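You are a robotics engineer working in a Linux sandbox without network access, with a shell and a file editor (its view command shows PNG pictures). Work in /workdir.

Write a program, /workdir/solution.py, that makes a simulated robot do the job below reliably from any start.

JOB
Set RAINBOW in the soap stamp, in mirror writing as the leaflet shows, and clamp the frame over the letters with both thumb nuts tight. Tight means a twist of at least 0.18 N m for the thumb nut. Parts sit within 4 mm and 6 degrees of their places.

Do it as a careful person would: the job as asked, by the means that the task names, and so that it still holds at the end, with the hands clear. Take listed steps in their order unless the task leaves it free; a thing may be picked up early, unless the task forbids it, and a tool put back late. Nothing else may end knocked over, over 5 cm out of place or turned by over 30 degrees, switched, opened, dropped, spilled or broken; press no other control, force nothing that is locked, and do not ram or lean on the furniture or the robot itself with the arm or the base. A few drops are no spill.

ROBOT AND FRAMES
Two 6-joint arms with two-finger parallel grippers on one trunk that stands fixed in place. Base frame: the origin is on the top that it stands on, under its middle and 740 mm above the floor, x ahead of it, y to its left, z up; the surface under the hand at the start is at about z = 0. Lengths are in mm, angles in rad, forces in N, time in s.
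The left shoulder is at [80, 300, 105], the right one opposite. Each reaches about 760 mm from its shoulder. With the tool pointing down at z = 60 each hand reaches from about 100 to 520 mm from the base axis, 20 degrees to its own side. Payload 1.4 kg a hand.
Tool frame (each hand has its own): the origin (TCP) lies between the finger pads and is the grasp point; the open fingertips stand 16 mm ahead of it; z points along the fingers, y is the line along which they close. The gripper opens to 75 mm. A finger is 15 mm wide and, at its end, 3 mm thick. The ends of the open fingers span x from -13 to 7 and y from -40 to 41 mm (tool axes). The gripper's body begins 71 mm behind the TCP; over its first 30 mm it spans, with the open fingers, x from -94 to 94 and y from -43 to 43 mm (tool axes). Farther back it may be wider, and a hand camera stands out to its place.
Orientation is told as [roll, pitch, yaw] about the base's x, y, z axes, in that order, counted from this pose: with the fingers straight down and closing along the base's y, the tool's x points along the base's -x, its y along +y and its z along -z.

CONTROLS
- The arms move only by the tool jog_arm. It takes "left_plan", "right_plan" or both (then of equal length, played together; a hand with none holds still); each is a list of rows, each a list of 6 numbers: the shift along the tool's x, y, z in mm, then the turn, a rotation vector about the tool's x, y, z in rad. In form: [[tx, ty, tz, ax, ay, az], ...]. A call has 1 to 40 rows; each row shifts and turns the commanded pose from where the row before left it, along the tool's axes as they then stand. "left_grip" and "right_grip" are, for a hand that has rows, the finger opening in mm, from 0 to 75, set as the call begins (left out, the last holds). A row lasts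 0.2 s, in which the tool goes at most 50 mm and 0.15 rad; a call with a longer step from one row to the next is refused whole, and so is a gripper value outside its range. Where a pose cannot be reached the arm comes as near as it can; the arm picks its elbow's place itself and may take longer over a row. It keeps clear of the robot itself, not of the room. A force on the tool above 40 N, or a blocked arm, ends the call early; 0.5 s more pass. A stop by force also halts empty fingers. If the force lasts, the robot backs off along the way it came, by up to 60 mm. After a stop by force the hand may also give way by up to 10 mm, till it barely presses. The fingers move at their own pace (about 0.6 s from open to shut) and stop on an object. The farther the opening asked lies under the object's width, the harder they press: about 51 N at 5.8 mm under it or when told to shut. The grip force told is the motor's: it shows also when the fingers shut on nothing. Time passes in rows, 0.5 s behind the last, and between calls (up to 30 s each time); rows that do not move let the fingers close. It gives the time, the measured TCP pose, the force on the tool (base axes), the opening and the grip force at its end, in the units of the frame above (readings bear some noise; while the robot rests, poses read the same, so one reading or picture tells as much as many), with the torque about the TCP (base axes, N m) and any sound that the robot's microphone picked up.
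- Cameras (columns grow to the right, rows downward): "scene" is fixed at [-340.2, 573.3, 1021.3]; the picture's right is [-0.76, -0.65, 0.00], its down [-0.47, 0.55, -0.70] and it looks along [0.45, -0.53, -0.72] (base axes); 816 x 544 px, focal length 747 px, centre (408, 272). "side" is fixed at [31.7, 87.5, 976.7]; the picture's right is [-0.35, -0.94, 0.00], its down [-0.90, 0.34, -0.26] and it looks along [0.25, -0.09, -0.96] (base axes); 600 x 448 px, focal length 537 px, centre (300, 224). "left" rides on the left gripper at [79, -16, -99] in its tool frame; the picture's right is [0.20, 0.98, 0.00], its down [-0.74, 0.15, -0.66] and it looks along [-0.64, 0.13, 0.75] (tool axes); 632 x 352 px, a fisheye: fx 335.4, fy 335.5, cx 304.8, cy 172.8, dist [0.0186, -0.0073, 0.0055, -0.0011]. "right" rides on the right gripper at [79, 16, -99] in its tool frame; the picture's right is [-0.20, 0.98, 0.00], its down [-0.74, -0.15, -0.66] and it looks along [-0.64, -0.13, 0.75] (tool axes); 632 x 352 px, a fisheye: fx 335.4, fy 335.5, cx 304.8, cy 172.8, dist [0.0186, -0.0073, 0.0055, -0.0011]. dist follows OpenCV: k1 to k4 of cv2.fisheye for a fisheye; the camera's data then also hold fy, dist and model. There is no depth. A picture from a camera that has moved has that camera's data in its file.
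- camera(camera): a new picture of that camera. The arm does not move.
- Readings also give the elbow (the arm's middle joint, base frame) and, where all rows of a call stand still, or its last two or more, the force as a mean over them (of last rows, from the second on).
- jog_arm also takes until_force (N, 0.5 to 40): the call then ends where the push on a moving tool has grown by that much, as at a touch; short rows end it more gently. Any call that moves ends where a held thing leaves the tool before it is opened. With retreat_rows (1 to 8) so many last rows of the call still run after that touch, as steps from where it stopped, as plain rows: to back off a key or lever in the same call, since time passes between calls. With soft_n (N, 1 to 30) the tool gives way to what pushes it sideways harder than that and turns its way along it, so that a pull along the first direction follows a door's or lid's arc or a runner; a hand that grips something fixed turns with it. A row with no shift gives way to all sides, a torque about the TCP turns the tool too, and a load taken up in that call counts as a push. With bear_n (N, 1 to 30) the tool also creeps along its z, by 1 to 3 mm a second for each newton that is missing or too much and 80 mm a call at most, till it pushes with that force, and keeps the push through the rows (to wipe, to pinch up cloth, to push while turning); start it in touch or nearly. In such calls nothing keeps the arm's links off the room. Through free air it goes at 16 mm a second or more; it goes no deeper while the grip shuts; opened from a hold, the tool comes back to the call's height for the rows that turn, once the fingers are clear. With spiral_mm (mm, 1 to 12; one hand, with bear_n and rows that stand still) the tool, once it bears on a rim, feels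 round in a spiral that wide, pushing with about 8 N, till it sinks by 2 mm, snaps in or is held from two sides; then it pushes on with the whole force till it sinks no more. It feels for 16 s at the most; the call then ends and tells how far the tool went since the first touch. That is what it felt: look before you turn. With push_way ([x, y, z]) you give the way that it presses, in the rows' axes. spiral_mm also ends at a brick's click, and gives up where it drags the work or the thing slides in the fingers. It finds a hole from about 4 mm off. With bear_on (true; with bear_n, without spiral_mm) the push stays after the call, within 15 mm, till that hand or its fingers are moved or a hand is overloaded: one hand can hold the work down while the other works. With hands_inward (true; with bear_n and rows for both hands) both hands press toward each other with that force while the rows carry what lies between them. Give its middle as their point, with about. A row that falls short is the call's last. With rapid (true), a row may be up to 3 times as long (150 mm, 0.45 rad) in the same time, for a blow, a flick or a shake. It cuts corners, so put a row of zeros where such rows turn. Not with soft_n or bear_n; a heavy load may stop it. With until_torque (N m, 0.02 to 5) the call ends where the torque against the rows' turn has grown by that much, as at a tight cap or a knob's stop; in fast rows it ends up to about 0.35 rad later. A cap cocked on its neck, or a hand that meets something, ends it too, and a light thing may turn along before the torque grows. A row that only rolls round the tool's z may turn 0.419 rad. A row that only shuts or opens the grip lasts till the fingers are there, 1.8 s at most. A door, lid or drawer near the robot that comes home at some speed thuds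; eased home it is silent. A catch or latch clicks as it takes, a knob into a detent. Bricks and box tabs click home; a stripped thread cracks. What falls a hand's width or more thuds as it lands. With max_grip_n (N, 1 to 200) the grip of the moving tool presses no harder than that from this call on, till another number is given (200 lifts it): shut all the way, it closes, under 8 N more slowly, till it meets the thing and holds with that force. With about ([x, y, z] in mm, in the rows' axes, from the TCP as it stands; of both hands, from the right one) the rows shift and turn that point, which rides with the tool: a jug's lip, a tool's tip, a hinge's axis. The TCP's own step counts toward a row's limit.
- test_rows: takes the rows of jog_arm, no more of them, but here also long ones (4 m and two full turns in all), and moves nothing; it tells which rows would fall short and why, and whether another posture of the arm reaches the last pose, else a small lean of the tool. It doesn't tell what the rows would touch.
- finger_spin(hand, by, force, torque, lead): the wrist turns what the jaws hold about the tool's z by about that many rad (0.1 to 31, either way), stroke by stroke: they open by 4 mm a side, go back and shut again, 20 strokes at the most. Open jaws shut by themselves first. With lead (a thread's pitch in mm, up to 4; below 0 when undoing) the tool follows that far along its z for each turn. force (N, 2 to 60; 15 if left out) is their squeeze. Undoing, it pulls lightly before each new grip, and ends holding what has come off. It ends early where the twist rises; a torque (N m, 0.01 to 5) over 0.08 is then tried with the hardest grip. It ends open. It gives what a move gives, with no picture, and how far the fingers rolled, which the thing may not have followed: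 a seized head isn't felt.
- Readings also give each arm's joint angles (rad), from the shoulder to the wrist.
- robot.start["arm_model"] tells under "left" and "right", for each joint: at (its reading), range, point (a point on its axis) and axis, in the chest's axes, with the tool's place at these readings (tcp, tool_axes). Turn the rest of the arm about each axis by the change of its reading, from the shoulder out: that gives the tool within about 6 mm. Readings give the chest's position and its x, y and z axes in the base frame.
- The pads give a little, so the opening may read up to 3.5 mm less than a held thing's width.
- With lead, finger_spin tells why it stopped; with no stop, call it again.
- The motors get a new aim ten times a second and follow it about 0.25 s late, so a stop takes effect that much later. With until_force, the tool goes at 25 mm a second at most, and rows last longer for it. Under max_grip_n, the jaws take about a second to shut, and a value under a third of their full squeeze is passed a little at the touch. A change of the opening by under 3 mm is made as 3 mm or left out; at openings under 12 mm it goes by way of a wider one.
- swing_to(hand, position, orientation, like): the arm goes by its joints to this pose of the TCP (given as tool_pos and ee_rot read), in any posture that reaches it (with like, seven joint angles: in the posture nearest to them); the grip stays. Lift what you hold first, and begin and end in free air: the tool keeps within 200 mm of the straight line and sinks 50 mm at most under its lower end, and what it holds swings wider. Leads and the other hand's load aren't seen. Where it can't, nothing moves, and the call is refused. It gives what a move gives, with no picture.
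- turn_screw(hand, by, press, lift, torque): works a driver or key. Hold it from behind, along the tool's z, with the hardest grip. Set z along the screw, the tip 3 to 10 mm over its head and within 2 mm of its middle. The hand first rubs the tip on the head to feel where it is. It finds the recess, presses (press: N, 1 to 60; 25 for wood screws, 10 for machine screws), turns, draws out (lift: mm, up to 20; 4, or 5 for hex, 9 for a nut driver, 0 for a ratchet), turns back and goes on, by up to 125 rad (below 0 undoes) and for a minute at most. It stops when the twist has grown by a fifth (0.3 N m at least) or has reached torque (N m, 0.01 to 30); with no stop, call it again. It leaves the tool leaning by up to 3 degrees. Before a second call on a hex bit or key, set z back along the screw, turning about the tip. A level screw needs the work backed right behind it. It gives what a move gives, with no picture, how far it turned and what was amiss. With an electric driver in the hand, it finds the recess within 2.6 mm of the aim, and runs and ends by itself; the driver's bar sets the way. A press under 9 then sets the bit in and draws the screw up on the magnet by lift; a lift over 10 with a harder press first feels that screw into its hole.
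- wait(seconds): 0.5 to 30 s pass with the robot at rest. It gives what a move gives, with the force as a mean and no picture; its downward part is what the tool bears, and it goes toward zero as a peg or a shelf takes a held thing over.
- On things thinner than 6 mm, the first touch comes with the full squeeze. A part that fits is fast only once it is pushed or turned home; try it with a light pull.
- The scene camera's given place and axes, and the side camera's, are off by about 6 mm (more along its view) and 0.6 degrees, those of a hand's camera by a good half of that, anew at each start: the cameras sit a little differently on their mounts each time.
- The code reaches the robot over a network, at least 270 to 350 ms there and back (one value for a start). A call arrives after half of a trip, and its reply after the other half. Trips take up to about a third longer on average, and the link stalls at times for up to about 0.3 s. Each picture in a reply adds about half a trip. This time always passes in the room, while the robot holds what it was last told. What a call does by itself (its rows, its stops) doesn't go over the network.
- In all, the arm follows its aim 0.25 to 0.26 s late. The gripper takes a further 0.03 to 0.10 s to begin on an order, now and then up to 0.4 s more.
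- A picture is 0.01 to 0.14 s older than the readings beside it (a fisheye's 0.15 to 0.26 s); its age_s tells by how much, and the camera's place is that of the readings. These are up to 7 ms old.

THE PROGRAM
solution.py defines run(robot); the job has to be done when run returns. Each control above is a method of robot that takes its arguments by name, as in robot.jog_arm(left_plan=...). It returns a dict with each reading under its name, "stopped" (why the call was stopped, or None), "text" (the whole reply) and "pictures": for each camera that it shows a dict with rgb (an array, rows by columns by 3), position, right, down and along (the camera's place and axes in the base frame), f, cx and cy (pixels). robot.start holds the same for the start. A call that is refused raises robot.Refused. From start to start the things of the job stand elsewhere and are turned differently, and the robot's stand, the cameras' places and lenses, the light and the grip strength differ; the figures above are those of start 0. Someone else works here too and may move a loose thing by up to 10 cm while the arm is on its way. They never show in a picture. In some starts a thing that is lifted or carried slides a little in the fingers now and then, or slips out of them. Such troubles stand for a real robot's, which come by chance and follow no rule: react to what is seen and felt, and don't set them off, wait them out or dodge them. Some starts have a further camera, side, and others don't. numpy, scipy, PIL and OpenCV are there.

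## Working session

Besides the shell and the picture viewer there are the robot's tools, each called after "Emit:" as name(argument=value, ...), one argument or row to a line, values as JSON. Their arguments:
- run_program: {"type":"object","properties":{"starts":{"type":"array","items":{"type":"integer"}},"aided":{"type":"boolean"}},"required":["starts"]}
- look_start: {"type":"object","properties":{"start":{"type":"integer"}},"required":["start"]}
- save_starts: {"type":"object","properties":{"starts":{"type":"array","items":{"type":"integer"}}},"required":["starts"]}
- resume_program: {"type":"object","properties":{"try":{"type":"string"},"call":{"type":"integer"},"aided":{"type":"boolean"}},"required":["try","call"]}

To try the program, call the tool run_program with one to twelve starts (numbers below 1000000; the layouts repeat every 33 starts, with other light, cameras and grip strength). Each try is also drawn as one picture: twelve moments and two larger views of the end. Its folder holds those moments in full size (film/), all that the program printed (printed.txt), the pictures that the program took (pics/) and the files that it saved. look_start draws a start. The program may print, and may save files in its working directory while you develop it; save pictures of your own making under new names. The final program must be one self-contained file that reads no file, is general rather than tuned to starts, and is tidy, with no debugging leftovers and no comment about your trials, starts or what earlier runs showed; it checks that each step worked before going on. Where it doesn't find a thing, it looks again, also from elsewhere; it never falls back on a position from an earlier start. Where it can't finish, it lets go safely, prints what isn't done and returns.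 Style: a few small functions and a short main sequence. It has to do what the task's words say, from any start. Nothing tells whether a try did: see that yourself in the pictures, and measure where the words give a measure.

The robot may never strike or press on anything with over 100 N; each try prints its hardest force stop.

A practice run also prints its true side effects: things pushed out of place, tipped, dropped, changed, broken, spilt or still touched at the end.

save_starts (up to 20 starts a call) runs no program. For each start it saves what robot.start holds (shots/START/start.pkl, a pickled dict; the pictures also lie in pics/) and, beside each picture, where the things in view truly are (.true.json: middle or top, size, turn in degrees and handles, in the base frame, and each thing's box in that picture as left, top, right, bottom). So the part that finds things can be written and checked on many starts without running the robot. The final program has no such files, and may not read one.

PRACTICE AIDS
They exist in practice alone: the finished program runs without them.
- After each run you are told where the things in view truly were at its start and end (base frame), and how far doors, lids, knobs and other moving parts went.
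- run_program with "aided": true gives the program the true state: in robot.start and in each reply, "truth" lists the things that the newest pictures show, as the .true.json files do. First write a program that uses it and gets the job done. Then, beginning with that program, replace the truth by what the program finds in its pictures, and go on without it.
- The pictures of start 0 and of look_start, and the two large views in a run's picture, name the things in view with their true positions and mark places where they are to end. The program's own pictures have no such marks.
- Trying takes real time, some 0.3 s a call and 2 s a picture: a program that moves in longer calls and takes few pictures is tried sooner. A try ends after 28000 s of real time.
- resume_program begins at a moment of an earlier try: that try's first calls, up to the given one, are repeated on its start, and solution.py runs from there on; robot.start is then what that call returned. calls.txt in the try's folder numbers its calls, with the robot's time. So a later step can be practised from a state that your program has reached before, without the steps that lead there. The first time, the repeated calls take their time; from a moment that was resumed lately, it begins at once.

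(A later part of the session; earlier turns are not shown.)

```bash
cd /workdir; ls; wc -l src/*.py; cat w/build.sh; cat src/a_geo.py src/b_shape.py
```

```text
pics
runs
shots
solution.py
src
start0
w
   85 src/a_geo.py
  121 src/b_shape.py
  247 src/c_view.py
  183 src/d_arm.py
  183 src/e_world.py
  135 src/f_plan.py
   99 src/g_grasp.py
  271 src/h_skill.py
   36 src/y_main.py
   98 src/z_debug.py
 1458 total
cd /workdir; cat src/[a-z]_*.py > solution.py; python -c "import solution"
import functools

import cv2
import numpy as np
from scipy import ndimage
from scipy.spatial import ConvexHull
from scipy.spatial.transform import Rotation

X, Y, Z = np.eye(3)
DEG = np.pi / 180


# ---------------------------------------------------------------- geometry

def pose(place=(0, 0, 0), turn=(0, 0, 0)):
    """4x4 poses from places and rotation vectors; leading axes broadcast."""
    place, turn = np.broadcast_arrays(np.asarray(place, float), np.asarray(turn, float))
    out = np.zeros(place.shape[:-1] + (4, 4))
    out[..., :3, :3] = Rotation.from_rotvec(turn.reshape(-1, 3).copy()).as_matrix().reshape(turn.shape + (3,))
    out[..., :3, 3], out[..., 3, 3] = place, 1
    return out


def turn(axis, angle):
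    return pose(turn=np.multiply.outer(angle, axis))


def twist(six):
    return pose(six[..., :3], six[..., 3:])


def untwist(m):
    return np.concatenate([m[..., :3, 3], Rotation.from_matrix(m[..., :3, :3]).as_rotvec()], -1)


def grid(*axes):
    return np.stack(np.meshgrid(*axes, indexing="ij"), -1).reshape(-1, len(axes)).astype(float)


def carry(m, points):
    return points @ np.swapaxes(m[..., :3, :3], -1, -2) + m[..., None, :3, 3]


def between(a, b, steps):
    """Poses on the straight way from a (left out) to b."""
    return a @ twist(np.linspace(0, 1, steps + 1)[1:, None] * untwist(inv(a) @ b))


def alike(a, b, distance, angle):
    change = untwist(inv(a) @ b)
    return norm(change[:3]) < distance and norm(change[3:]) < angle


inv, norm = np.linalg.inv, np.linalg.norm
DOWN = turn(Y, np.pi)


# ---------------------------------------------------------------- kinematics

LINKS = pose([(0, 0, 0), (20, 0, 0), (0, 0, 264), (-60, 0, 245), (0, 0, 74), (0, 0, 0), (44, 0, 166.25)])
AXES = [Z, Y, Y, Y, X, Z]
LOW, HIGH = np.array([(-2.5, -1.536, 0.35, -1.536, -1.536, -2.059), (2.5, 2.059, 3.054, 1.536, 1.536, 2.059)])


def forward(q, joints=6):
    """The tool's pose in the arm's own frame, or that of one of its links."""
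    m = np.eye(4)
    for i in range(joints):
        m = m @ LINKS[i] @ turn(AXES[i], q[..., i])
    return m @ LINKS[joints]


def inverse(m):
    """The joint angles for poses in the arm's own frame, elbow up."""
    x, y, z = np.moveaxis((m @ inv(LINKS[6]))[..., :3, 3], -1, 0)
    swing = np.arctan2(y, x)
    r = turn(Z, -swing) @ m
    pitch = np.arctan2(r[..., 0, 2], r[..., 2, 2]) % (2 * np.pi)
    out, up = np.hypot(x, y) - 20 - 74 * np.sin(pitch), z - 74 * np.cos(pitch)
    upper, fore = 264, np.hypot(60, 245)
    bend = np.arccos(np.clip((out ** 2 + up ** 2 - upper ** 2 - fore ** 2) / (2 * upper * fore), -1, 1))
    shoulder = np.arctan2(out, up) - np.arctan2(fore * np.sin(bend), upper + fore * np.cos(bend))
    elbow = bend + np.arctan2(60, 245)
    return np.stack([swing, shoulder, elbow, pitch - shoulder - elbow,
                     np.arcsin(np.clip(-r[..., 1, 2], -1, 1)), np.arctan2(r[..., 1, 0], r[..., 1, 1])], -1)


# ---------------------------------------------------------------- shapes

def box(x, y, low, high):
    return grid((-x / 2, x / 2), (-y / 2, y / 2), (low, high))


def disc(radius, low, high, x=0, sides=16):
    angle, z = grid(np.arange(sides) * 2 * np.pi / sides, (low, high)).T
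    return np.c_[x + radius * np.cos(angle), radius * np.sin(angle), z]


def unit(v):
    return v / (norm(v, axis=-1, keepdims=True) + 1e-12)


def depth(solid, points):
    """How far points lie outside a convex solid that is given by its planes."""
    return (points @ solid[:, :3].T + solid[:, 3]).max(-1)


def edge_samples(corners, step):
    """Rows of (point, tangent, normal of one face, normal of the other) along a convex solid's edges."""
    hull, rows = ConvexHull(corners), []
    for i, j in ((i, j) for i, near in enumerate(hull.neighbors) for j in near if i < j):
        left, right = hull.equations[[i, j], :3]
        a, b = corners[np.intersect1d(*hull.simplices[[i, j]])]
        count = max(1, round(norm(b - a) / step)) if left @ right < 0.999 else 0
        rows += [(a + (b - a) * (k + 0.75) / (count + 0.5), unit(b - a), left, right) for k in range(count)]
    return np.array(rows)


def face_samples(corners, step):
    """Rows of (point, normal) spread evenly over a convex solid."""
    hull = ConvexHull(corners)
    a, b, c = np.swapaxes(corners[hull.simplices], 0, 1)
    share = np.cumsum(np.r_[0, norm(np.cross(b - a, c - a), axis=1) / 2 / step ** 2])
    n = np.arange(0.5, share[-1])
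    face, part = np.divmod(np.interp(n, share, np.arange(len(share))), 1)
    k, u, v = face.astype(int), np.sqrt(part)[:, None], (n * 0.618 % 1)[:, None]
    return np.stack([a[k] + u * (b[k] - a[k] + v * (c[k] - b[k])), hull.equations[k, :3]], 1)


class Shape:
    """A rigid body of convex parts. `patches` paint the faces inside them in another colour."""

    def __init__(self, colour, parts, step, holes=(), patches=(), rests=(np.eye(4),), rounding=0.0):
        planes = lambda corners: np.unique(ConvexHull(corners).equations.round(6), axis=0)
        self.colour, self.parts, self.step, self.rounding = colour, parts, step, rounding
        self.corners = np.vstack(parts)
        self.solids = [planes(part) for part in parts]
        self.middle = (self.corners.min(0) + self.corners.max(0)) / 2
        self.radius = norm(self.corners - self.middle, axis=1).max()
        self.skin = self.exposed([face_samples(part, step) for part in parts])
        self.outline = edge_samples(self.corners, step * 1.5)
        self.edges = self.exposed([edge_samples(part, min(step / 2, 4)) for part in parts])
        self.edges[:, 0] -= rounding * unit(self.edges[:, 2] + self.edges[:, 3])
        for hole in holes:
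            rim = edge_samples(hole, 3)
            rim[:, 2:] = np.where(abs(rim[:, 2:, 2:]) > 0.9, rim[:, 2:], 0)
            self.edges = np.vstack([self.edges, rim[rim[:, 2:, 2].any(1)]])
        self.paint = np.full(len(self.skin), COLOURS.index(colour))
        for other, patch in patches:
            self.paint[depth(planes(patch), self.skin[:, 0]) < 0.1] = COLOURS.index(other)
        self.pale = np.isin(self.paint, [COLOURS.index("white"), COLOURS.index("wood")])
        self.rests = np.array([pose(-Z * carry(rest, self.corners)[:, 2].min()) @ rest for rest in rests])

    def exposed(self, samples):
        """Drops the samples of each part that touch another part."""
        return np.vstack([rows[np.all([(depth(solid, rows[:, 0]) > 0.05) | (i == j)
                                       for j, solid in enumerate(self.solids)], 0)] for i, rows in enumerate(samples)])


HUES = dict(red=(0.37, 0.275), orange=(0.235, 0.335), yellow=(0.075, 0.37), green=(-0.235, 0.18), teal=(-0.21, -0.06),
            blue=(-0.08, -0.21), purple=(0.12, -0.11), brass=(0.14, 0.32), wood=(0.06, 0.135), grey=(0, 0.035))
WOOD = np.float32([125, 98, 68])
COLOURS = [*HUES, "white", "black", "beech"]

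LETTERS = dict(R=("red", 13), A=("orange", 14), I=("yellow", 10), N=("green", 14), B=("teal", 13), O=("blue", 14),
               W=("purple", 17))
TALL, FLOOR, DECK, POCKET, STUD, STUD_TOP = 29, 17, 22, 98, 88, 40


def block_shape(colour, width):
    rests = [np.eye(4), turn(X, np.pi)] + [turn(axis, side * angle * DEG) for axis, angle in ((Y, 90), (X, 100))
                                           for side in (1, -1)]
    return Shape(colour, [box(width, 20, 6, TALL), box(width, 28, 0, 6)], 3.6, rests=rests, rounding=0.2,
                 patches=[("white", box(20, 22, TALL, TALL + 1))])


@functools.cache
def fingers(opening):
    """Both fingers in the tool's frame, from their cross-sections."""
    cuts = [(16, (-5, 4.2), (0, 2.2)), (8, (-13, 5.8), (0, 4.2)), (-10.4, (-29.3, 5.8), (0.9, 7.6)),
            (-50.4, (-65.3, 5.8), (3.4, 24.2))]
    cuts = [grid(x, y, [z]) + Y * opening / 2 for z, x, y in cuts]
    shape = Shape("black", [np.vstack(pair) * (1, side, 1) for pair in zip(cuts, cuts[1:]) for side in (1, -1)], 6)
    shape.outline = shape.edges = shape.edges[shape.edges[:, 0, 2] > -42]
    return shape


@functools.cache
def hand_points(opening):
    """Points on the hand's outside in the tool's frame: fingers, their carriers, body, camera and wrist."""
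    parts = [box(96, opening + 80, -72, -52) - 42 * X, box(102, 94, -101, -72) - 43 * X,
             box(34, 66, -125, -86) + 80 * X, disc(38, -250, -101, -44, 8)]
    parts = fingers(opening).parts + parts
    return np.vstack(parts + [edge_samples(part, np.interp(part[:, 2].min(), (-70, -10), (25, 3)))[:, 0] for part in parts])


HAND_HULL = hand_points(34)[ConvexHull(hand_points(34)).vertices]
WINDOW = box(99, 21.7, 0, 8)
STAMP = Shape("white", [box(210, 44, 0, DECK)] + [disc(2.7, DECK, STUD_TOP, x, 8) for x in (-STUD, STUD)], 11,
              holes=[box(POCKET, 29.2, FLOOR, DECK)])
FRAME = Shape("black", [box(204, 40, 0, 8)], 9, holes=[WINDOW], patches=[("wood", WINDOW)])
NUT = Shape("brass", [disc(12.5, 0, 12)], 3.6, rounding=0.35, patches=[("black", disc(2.5, 0, 12))])
RACK = Shape("beech", [box(216, 44, 0, 12)], 11)
PALM = Shape("black", [box(102, 150, -101, -54) - 43 * X], 40)
TRUNK = Shape("black", [disc(50, 0, 90), disc(30, 90, 600)], 60)
FOOT = Shape("black", [box(108, 224, 0, 48), disc(52, 48, 190)], 40)
```

```bash
cd /workdir; cat src/c_view.py
```

```text
# ---------------------------------------------------------------- pictures

def hue(rgb):
    r, g, b = np.moveaxis(rgb / (rgb.sum(-1, keepdims=True) + 6), -1, 0)
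    return np.stack([(r - g) / 2 ** 0.5, (r + g - 2 * b) / 6 ** 0.5], -1)


def ramp(value, start, end):
    return np.clip((value - start) / (end - start), 0, 1)


def colour_maps(rgb, cast):
    """For each of COLOURS, how well each pixel fits it. The wooden top, of about the hue `cast`, is the white balance."""
    rgb = cv2.GaussianBlur(rgb, (0, 0), 0.6)
    glare = ramp(rgb[..., 0], 238, 248) * ramp(rgb[..., 1] - rgb[..., 2], 20, 35)
    wood = np.float32((norm(hue(rgb) - cast, axis=-1) < 0.04) & (rgb.sum(-1) > 110))[..., None]
    mean = ((rgb * wood).sum((0, 1)) + 1000 * WOOD) / (wood.sum() + 1000)
    top = (cv2.blur(rgb * wood, (91, 91)) + 0.05 * mean) / (cv2.blur(wood, (91, 91))[..., None] + 0.05)
    tint, light = hue(rgb * WOOD / mean), rgb.sum(-1) / top.sum(-1)
    centres = dict(HUES, wood=hue(top * WOOD / mean))
    far = np.array([((tint - np.float32(centre)) ** 2).sum(-1) for centre in centres.values()])
    maps = np.exp((far.min(0) - far) / 0.0015)
    maps = dict(zip(HUES, maps / maps.sum(0)))
    maps["yellow"], maps["brass"] = (np.maximum(maps[one] + 0.6 * maps[other], glare)
                                     for one, other in (("yellow", "brass"), ("brass", "yellow")))
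    pale = maps["wood"] * ramp(light, 1.5, 1.9)
    maps["wood"] = maps["wood"] - pale
    maps["white"] = cv2.morphologyEx(maps["grey"] * ramp(light, 0.7, 1.1) + pale, cv2.MORPH_CLOSE, np.ones((3, 3)))
    maps["black"] = (maps["grey"] + maps["wood"] * ramp(light, 0.5, 0.35)) * ramp(light, 1.15, 0.85)
    maps["beech"] = maps["wood"] * ramp(light, 1.05, 1.2)
    return np.float32(list(maps.values()))


CONTRASTS = np.float32([(0.58, 0.58, 0.58), (1.4, -1.4, 0), (0.8, 0.8, -1.6)]).T


def line_maps(rgb):
    """For each of eight directions, how near each pixel is to a clear edge that runs that way (0 to 1)."""
    level = cv2.GaussianBlur(rgb, (0, 0), 0.9) @ CONTRASTS
    down, right = np.gradient(level, axis=(0, 1)) / np.sqrt(level[..., :1].clip(0) + 30)
    doubled = ((down - 1j * right) ** 2).sum(-1)
    strength, maps = np.minimum(np.sqrt(abs(doubled)) * 1.2, 1) ** 2, []
    for angle in np.arange(8) * np.pi / 4:
        near = np.float32(strength * np.exp(3 * np.cos(np.angle(doubled) - angle) - 3))
        for _ in range(8):
            near = np.maximum(near, 0.75 * cv2.dilate(near, None))
        maps.append(cv2.GaussianBlur(near, (0, 0), 1))
    return np.array(maps)


def camera_pose(picture):
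    axes = np.transpose([picture["right"], picture["down"], picture["along"]])
    return pose(picture["position"], Rotation.from_matrix(axes).as_rotvec())


class View:
    """A fisheye picture. place(x) is the camera's pose for the estimator's state x."""

    def __init__(self, picture, place, cast):
        self.rgb, self.place = np.float32(picture["rgb"]), place
        self.focal = np.array([picture["f"], picture["fy"]])
        self.centre, self.bend = np.array([picture["cx"], picture["cy"]]), picture["dist"]
        self.maps, self.lines = colour_maps(self.rgb, cast), line_maps(self.rgb)
        self.rays = self.pixel_rays()
        self.free = np.pad(np.full(np.subtract(self.rays.shape[:2], 2), 1e4, np.float32), 1)
        self.layers, self.seen = {}, set()
        self.focus(None)

    def stretch(self, angle):
        return angle * np.polyval([*self.bend[::-1], 1], angle ** 2)

    def project(self, points):
        off = np.hypot(points[..., :1], points[..., 1:2]) + 1e-9
        return points[..., :2] * (self.stretch(np.arctan2(off, points[..., 2:])) / off) * self.focal + self.centre

    def pixel_rays(self):
        """The line of sight of every second pixel."""
        flat = (np.stack(np.indices(self.rgb.shape[:2])[::-1, ::2, ::2], -1) + 0.5 - self.centre) / self.focal
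        angles = np.linspace(0, 1.5, 400)
        angle = np.interp(norm(flat, axis=-1, keepdims=True), self.stretch(angles), angles)
        return np.float32(np.concatenate([unit(flat) * np.sin(angle), np.cos(angle)], -1))

    def pixels(self, points):
        """Rows and columns of points in the camera's frame, and whether nothing known hides them."""
        at = (self.project(points) + 0.5).astype(int)
        row, column = at[..., 1].clip(0, self.rgb.shape[0] - 1), at[..., 0].clip(0, self.rgb.shape[1] - 1)
        return row, column, np.einsum("...i,...i", points, points) < self.near[row // 2, column // 2] ** 2

    def sample(self, at):
        flat = np.float32(at).reshape(len(at), -1, 2)
        return cv2.remap(self.rgb, flat, None, cv2.INTER_LINEAR).reshape(at.shape[:-1] + (3,))

    def draw(self, key, shape, place, margin):
        """Notes how far away a shape, grown by the margin, stands in each pixel."""
        layer = self.layers[key] = self.free.copy()
        for part, solid in zip(shape.parts, shape.solids):
            corners = carry(place, part)
            middle = corners.mean(0)
            sine = (norm(corners - middle, axis=1).max() + 2 * margin) / norm(middle)
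            cone = self.rays @ unit(middle) > (np.sqrt(1 - sine ** 2) if sine < 1 else -1)
            hit = first_hit(solid @ inv(place) - (0, 0, 0, margin), np.zeros(3), self.rays[cone])
            layer[cone] = np.minimum(layer[cone], hit)

    def focus(self, key, shaded=False):
        """From now on, everything drawn but this counts as hiding what lies behind it.
        In the hand's shade, pale faces may look like wood."""
        self.dull = 0.85 * shaded * self.maps[[COLOURS.index(name) for name in ("wood", "grey", "white")]].sum(0).clip(0, 1)
        self.near = np.min([self.free] + [layer for other, layer in self.layers.items() if other is not key], 0)


def first_hit(solid, eye, rays):
    """After how many of its lengths each ray from the eye enters a convex solid; inf if never."""
    rate = rays @ solid[:, :3].T + 1e-12
    cross = -(solid[:, :3] @ eye + solid[:, 3]) / rate
    enter, leave = np.where(rate < 0, cross, 0).max(1), np.where(rate > 0, cross, np.inf).min(1)
    return np.where(enter < leave, enter, np.inf)


def faces(eye, points, normals):
    return eye @ normals.T - (points * normals).sum(1)


def match(view, shape, poses):
    """For poses in the camera's frame: how well the shape's colours fill its outline and stop there (-1 to 1),
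    and the share of it that is in sight."""
    eye = inv(poses)[:, :3, 3]
    points, normals = np.swapaxes(shape.skin, 0, 1)
    facing = faces(eye, points, normals).clip(0)
    row, column, clear = view.pixels(carry(poses, points))
    seen = facing * clear
    fill = np.maximum(view.maps[shape.paint, row, column], shape.pale * view.dull[row, column])
    inside = (seen * fill).sum(1) / (seen.sum(1) + 1e-6)
    points, _, left, right = np.swapaxes(shape.outline, 0, 1)
    row, column, clear = view.pixels(carry(poses, points + (left + right) * shape.step * 0.5))
    brink = clear * (faces(eye, points, left) * faces(eye, points, right) < 0)
    outside = (brink * view.maps[COLOURS.index(shape.colour), row, column]).sum(1) / (brink.sum(1) + 1)
    return inside - outside, seen.sum(1) / (facing.sum(1) + 1e-6)


def showing(edges, eye):
    """Which edges face the eye; blunt ones show only as part of the outline."""
    points, _, left, right = np.swapaxes(edges, 0, 1)
    one, other = faces(eye, points, left) > 0, faces(eye, points, right) > 0
    return np.where((left * right).sum(1) > 0.6, one != other, one | other)


def merit(view, shape, poses):
    """How well both the colours and the edges of a shape fit at these poses in the camera's frame."""
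    fit, share = match(view, shape, poses)
    edges = shape.edges[::1 + len(shape.edges) // 160]
    points = carry(poses, edges[:, 0])
    way = view.project(carry(poses, edges[:, 0] + edges[:, 1])) - view.project(points)
    slant = np.round(np.arctan2(way[..., 1], way[..., 0]) * 8 / np.pi).astype(int) % 8
    row, column, clear = view.pixels(points)
    shown = clear * showing(edges, inv(poses)[:, :3, 3])
    return (fit + (shown * view.lines[slant, row, column]).sum(1) / (shown.sum(1) + 5)) * share ** 0.25 / 2


def climb(view, shape, poses, vary, to_camera=np.eye(4), rounds=11, count=90):
    """The best fitting pose near the given ones, and its worth; vary(poses, random numbers) makes new ones."""
    for i in range(rounds + 1):
        worth = merit(view, shape, to_camera @ poses)
        best = poses[np.argsort(-worth)[:6]]
        poses = np.vstack([best, vary(best[np.arange(count) % len(best)], RANDOM.normal(0, 0.76 ** i, (count, 6)))])
    return best[0], worth.max()


def nudge(poses, six, shape):
    """Shifts poses and turns them about the shape's middle, in the axes that they are given in."""
    middles = carry(poses, shape.middle[None])[..., 0, :]
    return pose(middles + six[..., :3], six[..., 3:]) @ pose(-middles) @ poses


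def resting(shape, spots, count):
    """Random resting poses with the shape's middle over one of the spots; it stands upright in many."""
    rests = shape.rests[RANDOM.integers(-2, len(shape.rests), count).clip(0)]
    turns = np.outer(RANDOM.uniform(-np.pi, np.pi, count), Z)
    centred = pose(-carry(rests, shape.middle[None])[:, 0] * (1, 1, 0)) @ rests
    return pose(spots[RANDOM.integers(len(spots), size=count)], turns) @ centred


def search(view, camera, shape, spots):
    """The best fitting resting poses of a shape over the given spots of the top, with their worth."""
    to_camera, found = inv(camera), []
    shows = cv2.blur(view.maps[COLOURS.index(shape.colour)], (int(shape.step * 3),) * 2) > 0.4
    shows &= cv2.blur(view.maps[COLOURS.index("wood")], (int(shape.radius + 60),) * 2) > 0.15
    row, column, clear = view.pixels(carry(to_camera, spots + Z * shape.middle[2]))
    spots = spots[shows[row, column] & clear]
    if len(spots) < 3:
        return found
    poses = resting(shape, spots, 500 * int(np.clip(len(spots) / 20, 3, 12)))
    fit, share = np.hstack([match(view, shape, to_camera @ some) for some in np.split(poses, len(poses) // 500)])
    worth = fit * np.sqrt(share)
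    poses = poses[np.argsort(-worth)][:(worth > 0.25).sum()]
    steps = shape.step * np.array([1, 1, 0, 0, 0, 1.5 / shape.radius])
    while len(poses) and len(found) < 4:
        middles, upright = carry(poses, shape.middle[None])[:, 0], poses[:, 2, 2] > 0.9
        close = (norm(middles - middles[0], axis=1) < max(25, shape.radius * 0.4)) & (upright == upright[0])
        found.append(climb(view, shape, poses[close][:200], lambda m, six: nudge(m, six * steps, shape), to_camera))
        poses = poses[~close]
    return sorted(found, key=lambda item: -item[1])


def visible_edges(view, shape, place, height):
    """Points and tangents of the edges that show with the shape at this place in the camera's frame.
    height(points) tells how far its points lie over the top, which hides the lowest edges."""
    eye = inv(place)[:3, 3]
    points, tangents = shape.edges[:, 0], shape.edges[:, 1]
    keep = showing(shape.edges, eye) & (height(points) > 2.5) & view.pixels(carry(place, points))[2]
    for solid in shape.solids:
        keep &= first_hit(solid + (0, 0, 0, 0.8), eye, points - eye) > 1
    return points[keep], tangents[keep]


def edge_offsets(view, at, across, reach):
    """How far from each pixel, along its normal, the nearest clear edge lies, and how strong it is."""
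    offsets = np.arange(-reach - 1.5, reach + 1.6, 0.5)
    along = np.multiply.outer([-1.2, 0, 1.2], across[:, ::-1] * (1, -1))
    strips = view.sample(at[:, None, None] + offsets[:, None, None] * across[:, None, None] + along.swapaxes(0, 1)[:, None])
    level = strips.mean(2) @ CONTRASTS
    slope = level[:, 3:-1] - level[:, 1:-3] + (level[:, 4:] - level[:, :-4]) / 2
    strength = norm(slope, axis=-1) / np.sqrt(level[:, 2:-2, 0] + 30)
    before, here, after, offsets = strength[:, :-2], strength[:, 1:-1], strength[:, 2:], offsets[3:-3]
    peak = here * ((here >= before) & (here > after))
    best = np.arange(len(at)), (np.minimum(peak, 3 + peak / 5) * np.exp(-(offsets / reach) ** 2)).argmax(1)
    fine = (before - after)[best] / ((before + after - 2 * here)[best] - 1e-9)
    return offsets[best[1]] + fine.clip(-1, 1) / 4, peak[best]


def edge_terms(view, shape, place, points, tangents, reach):
    """The normal equations for the twist that lays these edge points on the picture's edges, and the share
    of them that lie on one. Rounded edges make the shape's size, and so its distance, uncertain."""
    at = view.project(carry(place, points))
    across = unit(view.project(carry(place, points + tangents * 0.1)) - at)[:, ::-1] * (-1, 1)
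    offset, strength = edge_offsets(view, at, across, reach)
    rate = ((view.project(carry(place @ twist(np.eye(6) * 1e-3), points)) - at) * across).sum(-1) * 1e3
    weight = (strength / 2 - 0.3).clip(0, 1) / (1 + (3 * offset / reach) ** 2)
    weight *= 2 * min(1, 40 / (weight.sum() + 1e-9))
    farther = place[:3, 3] @ place[:3, :3] @ rate[:3] * shape.rounding ** 2 / 3.5
    unexplained = np.eye(len(at)) - np.outer(farther, weight * farther) / (1 + weight @ farther ** 2)
    offset = unexplained @ offset
    return rate * weight @ unexplained @ rate.T, rate @ (weight * offset), np.mean((strength > 1) & (abs(offset) < 0.9))


RANDOM = np.random.default_rng(0)
```

```bash
cd /workdir; cat src/d_arm.py
```

```text
# ---------------------------------------------------------------- belief and arms

class Trouble(Exception):
    """A step did not work out."""


class Belief:
    """One Gaussian over all that is not known exactly (a Kalman filter), in parts of six numbers."""

    def __init__(self):
        self.x, self.cov = np.zeros(0), np.zeros((0, 0))

    def add(self, sigma, mean=0):
        self.x, self.cov = np.pad(self.x, (0, 6)), np.pad(self.cov, (0, 6))
        part = slice(len(self.x) - 6, len(self.x))
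        self.reset(part, sigma)
        self.x[part] = mean
        return part

    def reset(self, part, sigma, keep=0.0):
        self.x[part] *= keep
        self.cov[part] *= keep
        self.cov[:, part] *= keep
        self.cov[part, part] += (1 - keep ** 2) * np.diag(np.square(sigma))

    def loosen(self, part, sigma):
        self.cov[part, part] += np.diag(np.square(sigma))

    def linearise(self, place, x):
        places = place(x + np.eye(len(x) + 1, len(x)) * 1e-4)
        return places[-1], untwist(inv(places[-1]) @ places[:-1]).T * 1e4

    def weigh(self, x, rate, firmness, pull):
        """The state and covariance after a measurement with these normal equations, linearised at x,
        and how surprising it is."""
        spread = rate @ self.cov @ rate.T
        mix = inv(np.eye(6) + firmness @ spread)
        push, gain = mix @ (pull + firmness @ rate @ (x - self.x)), self.cov @ rate.T
        cov = self.cov - gain @ mix @ firmness @ gain.T
        return self.x + gain @ push, (cov + cov.T) / 2, push @ spread @ push


FRICTION = np.array([9, 19, 18, 19, 20, 16]) * 1e-3    # how far each joint trails its aim
BACKLASH = np.array([3.5, 1.7, 0, 2.6, 2.6, 1.7]) * 1e-3
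SAG = np.array([0, 2, 1, 0, 0, 0]) * 1e-3
JITTER = np.array([1.3, 1.3, 1.3, 2, 2, 2]) * 1e-3


class Arm:
    """Moves an arm by its true pose: the readings, corrected by errors that the belief learns from pictures."""

    def __init__(self, robot, side, belief):
        self.robot, self.side, self.belief = robot, side, belief
        self.sign = 1 if side == "right" else -1
        self.mirror = np.array([self.sign, 1, 1, 1, self.sign, self.sign])
        self.base = pose((60, -300 * self.sign, 105))
        self.offsets = belief.add(np.array([0.5, 0.7, 0.9, 3, 2.5, 3.5]) * DEG, np.array([0, 0.4, 0.3, 0, 0, 0]) * DEG)
        self.footing = belief.add([1.5, 2, 2.5, 0.008, 0.01, 0.004], [-2, 0, 4, 0, -DEG, 0])
        self.lens = belief.add([2.5, 2.5, 4.5, 0.005, 0.005, 0.005])
        self.jitter = belief.add(JITTER)
        self.aim, self.adrift, self.held, self.casts = None, True, None, []
        self.read(robot.start)
        self.first, self.mount = self.q, inv(self.base @ forward(self.q)) @ camera_pose(robot.start["pictures"][side])

    def read(self, reply):
        self.reply, self.opening = reply, reply[self.side + "_opening"]
        turned = Rotation.from_euler("xyz", reply[self.side + "_ee_rot"]).as_rotvec()
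        self.locate(pose(reply[self.side + "_tool_pos"], turned) @ DOWN)

    def locate(self, reading):
        q = inverse(inv(self.base) @ reading)
        self.aim = q if self.aim is None else self.aim
        self.q = q - BACKLASH * np.tanh((self.aim - q) / 0.006)

    def origin(self, x):
        """The arm's own frame. Whatever the joints' offsets, the tool starts near where it is read."""
        read, shifted = (forward(self.first + offsets)[..., :3, 3] for offsets in (0, x[..., self.offsets]))
        return self.base @ pose(read) @ twist(x[..., self.footing]) @ pose(-shifted)

    def tool(self, q=None, x=None):
        q, x = self.q if q is None else q, self.belief.x if x is None else x
        return self.origin(x) @ forward(q + x[..., self.offsets] + x[..., self.jitter])

    def pose(self, x=None):
        return self.tool(x=x)

    def solve(self, places):
        x = self.belief.x
        return inverse(inv(self.origin(x)) @ places) - x[self.offsets] - x[self.jitter]

    def leeway(self, q):
        """How far joint angles stay within their limits, with room for the aim to lead them."""
        return np.minimum(q - LOW, HIGH - q).min(-1) - 0.05

    def raised(self, places, heights):
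        """Joint angles for poses lifted straight up; the tool leans outward where the wrist needs that."""
        places = pose(np.multiply.outer(heights, Z)) @ places
        for _ in range(10):
            q = self.solve(places)
            over = np.maximum(q[..., 3] - HIGH[3] + 0.05, 0)[..., None]
            if over.max() < 0.005:
                break
            lean = np.stack([np.sin(q[..., 0]), -np.cos(q[..., 0]), 0 * q[..., 0]], -1) * np.minimum(over * 0.4, 0.15)
            places = pose(places[..., :3, 3], lean) @ pose(-places[..., :3, 3]) @ places
        return q

    def rows(self, aims):
        """Rows for jog_arm that lead through these joint aims. Each makes up for the rounding of the one before."""
        aims = np.vstack([self.aim, aims])
        counts = np.ceil(abs(np.diff(aims, axis=0)) @ (0.55, 0.55, 0.5, 0.3, 0.25, 0.1) / 0.045
                         + 1e-6).clip(np.ceil(abs(np.diff(aims, axis=0)).sum(1) / 0.145))
        places = forward(np.vstack([aims[:1]] + [np.linspace(a, b, int(n) + 1)[1:] for a, b, n in zip(aims, aims[1:], counts)]))
        rows, sent = [], places[0]
        for place in places[1:]:
            rows.append([round(float(value), 1 if i < 3 else 4) for i, value in enumerate(untwist(inv(sent) @ place))])
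            sent = sent @ twist(np.array(rows[-1]))
        self.aim = inverse(sent)
        return rows

    def play(self, aims, rest=2, grip=None, **options):
        aims = np.clip(aims, LOW + 0.003, HIGH - 0.003)
        rows = self.rows(aims) + [[0] * 6] * rest
        if grip is not None:
            options[self.side + "_grip"] = float(np.clip(grip, 0, 75))
        for i in range(0, len(rows), 40):
            reply = self.robot.jog_arm(**{self.side + "_plan": rows[i:i + 40]}, **options)
            if reply["stopped"] or "short by" in reply["text"]:
                self.resume(reply)
                raise Trouble(f"the {self.side} arm was stopped: {reply['stopped'] or 'out of reach'}")
        self.read(reply)

    def resume(self, reply):
        """Takes up a reply after which the arm's aim is known only roughly."""
        self.aim, self.adrift = None, True
        self.read(reply)

    def realign(self):
        """In free air: sets the aim to a known value again."""
        q, s = np.clip(self.q, LOW + 0.03, HIGH - 0.03), self.sign
        place = self.base @ forward(q)
        reply = self.robot.swing_to(hand=self.side, position=place[:3, 3].tolist(),
                                    orientation=Rotation.from_matrix((place @ DOWN)[:3, :3]).as_euler("xyz").tolist(),
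                                    like=[s * q[0], q[1], 0, q[2], q[3], np.pi / 2 + s * q[4], s * q[5]])
        self.aim, self.adrift = q, False
        self.read(reply)

    def follow(self, path, **options):
        """Leads the joints along a path, with each aim ahead of it by the joint's friction."""
        lead, aims, band = self.aim + SAG - self.q, [], FRICTION + BACKLASH
        for before, q in zip(np.vstack([self.q, path]), path):
            lead = np.clip(lead + 15 * (q - before), -band, band)
            aims.append(q + lead - SAG)
        self.play(aims, **options)

    def glide(self, *places, step=4, **options):
        """Moves the tool in straight lines through the poses, about step mm a row."""
        ways = [between(a, b, 1 + int(norm(untwist(inv(a) @ b) * (1, 1, 1, 60, 60, 60)) / step))
                for a, b in zip((self.tool(), *places), places)]
        self.follow(self.raised(np.vstack(ways), 0), **options)

    def settle(self, place):
        """In free air: corrects each joint's aim, by way of its friction, until the tool rests at a pose."""
        goal, band = self.raised(place, 0), FRICTION + BACKLASH
        for _ in range(4):
            miss, lead = goal - self.q, self.aim + SAG - self.q
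            if alike(self.tool(), self.tool(goal), 0.8, 0.008):
                break
            lead = np.sign(miss) * np.maximum(np.sign(miss) * lead, 0.9 * band)
            self.play([np.where(abs(miss) > 0.0015, self.q + 0.8 * miss + lead - SAG, self.aim)])

    def grip(self, opening, force=200):
        """Sets the fingers; the arm stops pressing on anything."""
        self.follow([self.q], rest=9, grip=opening, max_grip_n=force)

    def view(self):
        picture = self.robot.camera(camera=self.side)["pictures"][self.side]
        self.locate(camera_pose(picture) @ inv(self.mount))
        self.belief.reset(self.jitter, JITTER, keep=0.6)
        self.casts.append(np.median(hue(np.float32(picture["rgb"][:120])), axis=(0, 1)))
        q = self.q
        return View(picture, lambda x: self.tool(q, x) @ self.mount @ twist(x[..., self.lens]), np.median(self.casts, axis=0))
```

```bash
cd /workdir; cat src/e_world.py
```

```text
# ---------------------------------------------------------------- things and looking

STROKES = dict(    # the letters that have a right way up, seen from above; a face spans -10 to 10 both ways
    R=[(6, -7), (6, 6), (3, 7), (-2, 7), (-5, 5), (-5, 2), (-2, 0), (6, -0.5), (-1, -0.5), (-5.5, -7)],
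    A=[(-6, -6.5), (0, 6.5), (6, -6.5), (4.3, -2.7), (-4.3, -2.7)],
    B=[(6, 0.6), (-3, 0.6), (-5, 3.5), (-3, 6.5), (4, 7), (6, 5.5), (6, -5.5), (3, -7), (-3, -6.7), (-6, -3.5), (-3, 0.6)],
    W=[(-7, 6.3), (-3.6, -6.5), (0, 2.5), (3.6, -6.5), (7, 6.3)])
LOOSE, FLAT = np.array([40, 40, 2, 0.08, 0.08, 0.5]), np.array([40, 40, 0.3, 0.003, 0.003, 0.5])
IN_HAND = np.array([1.2, 0.3, 1.2, 0.01, 0.03, 0.01])
STANDING = np.array([3, 3, 1, 0.006, 0.006, 0.12])
SEATS = dict(letter=([2.5, 3, 0.2, 0.004, 0.06, 0.06], [6, 2, 2, 0.1, 0.2, 0.2]),
             black=([1.5, 1.5, 4, 0.04, 0.03, 0.01], [2.5, 2.5, 2.5, 0.08, 0.03, 0.05]),
             brass=([1.5, 1.5, 2, 0.02, 0.02, 0], [3, 3, 3, 0.2, 0.2, 4]))
SHIFT = np.array([40, 40, 0, 0, 0, 1])
FARTHEST = np.array([14, 14, 14, 0.3, 0.3, 0.3])
PROVEN = 0.66    # a thing that has fitted this well is no longer searched for
HALF_TURN = turn(Z, np.pi)


class Thing:
    """Something on the top or in a hand. It is `sure` while the pictures show it where it is thought to be."""

    def __init__(self, name, shape, belief, sigma=LOOSE):
        self.name, self.shape, self.belief, self.sigma = name, shape, belief, sigma
        self.part = belief.add(sigma)
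        self.anchor, self.holder, self.sure, self.worth, self.upright = None, None, False, 0, 0
        self.grasp, self.grudge = None, 0

    def put(self, anchor, sigma, holder=None):
        self.anchor, self.holder = anchor, holder
        self.belief.reset(self.part, sigma)

    def local(self, x=None):
        return nudge(self.anchor, (self.belief.x if x is None else x)[..., self.part], self.shape)

    def pose(self, x=None):
        return self.holder.pose(x) @ self.local(x) if self.holder else self.local(x)

    def middle(self):
        return carry(self.pose(), self.shape.middle[None])[0]


def track(view, thing, least=0.45, shaded=False):
    """Fits a thing near where it is thought to be and updates the belief.
    Tells whether it is there, or None if too little of it is in sight."""
    belief, shape = thing.belief, thing.shape
    relative = lambda x: inv(view.place(x)) @ thing.pose(x)
    x = belief.x
    place, rate = belief.linearise(relative, x)
    view.focus(thing, shaded)
    if match(view, shape, place[None])[1] < 0.15:
        return None
    root = np.linalg.cholesky(inv(inv(rate @ belief.cov @ rate.T + np.eye(6) * 1e-9) + np.diag(FARTHEST ** -2)))
    guesses = place @ twist(RANDOM.normal(size=(400, 6)) @ root.T * np.linspace(0, 1.6, 400)[:, None])
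    found, _ = climb(view, shape, guesses, lambda m, six: m @ twist(six @ root.T * 0.6))
    coarse = np.diag(np.repeat([1, shape.radius ** 2 / 9], 3))
    for reach in (0, 0, 3.5, 3, 2, 2):
        if reach:
            points, tangents = visible_edges(view, shape, place, lambda p: carry(thing.pose(x), p)[:, 2])
            if len(points) < 20:
                return None
            firmness, pull, support = edge_terms(view, shape, place, points, tangents, reach)
        else:
            firmness, pull = coarse, coarse @ untwist(inv(place) @ found)
        x, cov, surprise = belief.weigh(x, rate, firmness, pull)
        place, rate = belief.linearise(relative, x)
    (fit,), (share,) = match(view, shape, place[None])
    note("track", view, thing, place, points, least, fit=fit, share=share, support=support, surprise=surprise)
    if fit < 0.3 or support < least or surprise > 30:
        return False if share > 0.5 else None
    belief.x, belief.cov = x, cov
    thing.worth = max(thing.worth - 0.03 * share * (thing.worth < PROVEN), merit(view, shape, place[None])[0])
    return True


def read_letter(view, block):
    """Gathers evidence on which way up a block's letter stands, and turns its pose round if need be."""
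    place = inv(view.place(block.belief.x)) @ block.pose()
    face = grid(np.linspace(-8, 8, 13), np.linspace(-8.5, 8.5, 17))
    points = np.c_[face * (LETTERS[block.name][1] / 20, 1), np.full(len(face), TALL)]
    points = carry(place, points + grid((-0.8, 0, 0.8), (-0.8, 0, 0.8), [0])[:, None])
    if unit(place[:3, 3]) @ place[:3, 2] > -0.3 or view.pixels(points)[2].mean() < 0.95:
        return
    strokes = np.array(STROKES[block.name])
    ink = np.linspace(strokes[:-1], strokes[1:], 12).reshape(-1, 2)
    drawn = np.exp(-norm((face[:, None] - ink) * (1, 1.4), axis=-1).min(1) ** 2 / 5)
    likeness = np.corrcoef(-view.sample(view.project(points)).sum(-1), [drawn, drawn[::-1]])[:-2, -2:].max(0)
    block.upright += (likeness[0] - likeness[1]) * (200 / norm(place[:3, 3])) ** 2
    note("letter", view, block, place, upright=block.upright)
    if block.upright < 0:
        block.anchor, block.upright = block.anchor @ HALF_TURN, -block.upright


class World:
    def __init__(self, robot):
        self.robot, self.belief = robot, Belief()
        self.arms = [Arm(robot, side, self.belief) for side in ("right", "left")]
        make = lambda name, shape, sigma=LOOSE: Thing(name, shape, self.belief, sigma)
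        self.stamp, self.rack = make("stamp", STAMP, FLAT), make("rack", RACK, FLAT * (1, 1, 5, 5, 5, 1))
        self.frame = make("frame", FRAME, LOOSE * (1, 1, 0.5, 0.15, 0.15, 1))
        self.blocks = [make(letter, block_shape(*LETTERS[letter])) for letter in LETTERS]
        self.nuts = [make(f"nut {i}", NUT, LOOSE * (1, 1, 0.5, 0.25, 0.25, 0)) for i in (1, 2)]
        self.things = [self.stamp, self.frame, *self.blocks, *self.nuts, self.rack]
        for arm in self.arms:
            arm.jaws = make("fingers", fingers(75))
            arm.jaws.put(np.eye(4), [0.1, 0.1, 0.1, 0, 0, 0], arm)
        self.own = [(TRUNK, pose(-30 * X))] + [(FOOT, pose(arm.base[:3, 3] * (1, 1, 0))) for arm in self.arms]
        self.spots = np.stack(np.meshgrid(np.arange(-60, 640, 4.0), np.arange(-680, 680, 4), 0, indexing="ij"), -1)[:, :, 0]
        self.votes, self.room = np.zeros(self.spots.shape[:2]), np.full(self.spots.shape[:2], 40.0)

    def standing(self):
        return [thing for thing in self.things if thing.anchor is not None and thing.holder not in self.arms]

    def draw(self, view, things):
        to_camera = inv(view.place(self.belief.x))
        for thing in things:
            view.layers.pop(thing, None)
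            if thing.sure:
                view.draw(thing, thing.shape, to_camera @ thing.pose(), 1)

    def look(self, arm, *wanted):
        """Takes a picture with a hand camera, updates all that it shows and searches it for what is missing.
        Returns the view; its `seen` holds the things that were recognised."""
        view = arm.view()
        for thing in (thing for thing in wanted if thing.holder is not self.stamp):
            self.belief.loosen(thing.part, IN_HAND if thing.holder in self.arms else np.minimum(thing.sigma, SHIFT / thing.shape.radius))
        if not arm.jaws.sure and arm.opening > 74:
            arm.jaws.sure = track(view, arm.jaws)
        for i, (shape, place) in enumerate(self.own + [(fingers(round(arm.opening)), arm.tool()), (PALM, arm.tool())]):
            view.draw(i, shape, inv(view.place(self.belief.x)) @ place, 1.2)
        self.draw(view, self.things)
        for thing in sorted(self.things, key=lambda thing: (not thing.sure, not thing.holder in self.arms, thing.shape.radius < 60)):
            there = None
            near = thing.sure and not thing.holder and norm(thing.middle() - view.place(self.belief.x)[:3, 3]) < 320
            if near or thing in wanted and (thing.sure or thing is self.stamp and thing.anchor is not None):
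                there = track(view, thing, shaded=thing in wanted)
            if there is False and thing is not self.stamp and not thing.holder:
                thing.sure, thing.worth = False, 0
            if thing.worth < PROVEN and not thing.holder and self.seek(view, thing):
                there = True
            thing.sure |= bool(there)
            self.draw(view, [thing] * (there is not None))
            if there:
                view.seen.add(thing)
                if thing.name in STROKES:
                    read_letter(view, thing)
        note("look", view, self, arm, wanted, view.seen)
        return view

    def seek(self, view, thing):
        """Searches the top near a camera for a thing."""
        camera, spots = view.place(self.belief.x), self.spots.reshape(-1, 3)
        spots = spots[norm(spots - camera[:3, 3], axis=1) < 380]
        for base, top in ((self.stamp, DECK - 2), (self.rack, 11)):
            if base.sure and thing not in (self.stamp, self.rack):
                spots[depth(base.shape.solids[0], carry(inv(base.pose()), spots + 6 * Z)) < 0, 2] = top
        before = thing.anchor, self.belief.x.copy(), self.belief.cov.copy()
        view.focus(thing)
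        for place, worth in search(view, camera, thing.shape, spots):
            note("lead", thing, place, worth)
            if worth > max(0.45, thing.worth + 0.03) and match(view, thing.shape, (inv(camera) @ place)[None])[1] > 0.7:
                thing.put(place if place[0, 1] >= 0 else place @ HALF_TURN, thing.sigma)
                if track(view, thing, 0.6):
                    thing.upright = 0
                    return True
                thing.anchor, self.belief.x, self.belief.cov = before[0], before[1].copy(), before[2].copy()
        return False

    def chart(self, views):
        """Maps how far each spot of the top is from clutter, which is wherever the pictures do not show it bare."""
        for view in views:
            self.draw(view, self.things)
            view.focus(None)
            row, column, clear = view.pixels(carry(inv(view.place(self.belief.x)), self.spots))
            self.votes += clear * (view.maps[COLOURS.index("wood"), row, column] - 0.4)
        for thing in self.standing():
            local = carry(inv(thing.pose()), self.spots + Z * thing.middle()[2])
            self.votes[depth(thing.shape.solids[0], local) < (18 if thing is self.stamp else 8)] = 9
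        clutter = ndimage.binary_opening(self.votes < 0, np.ones((3, 3)))
        self.room = 4 * (ndimage.distance_transform_edt(~clutter) - ndimage.distance_transform_edt(clutter))
        note("chart", self)
```

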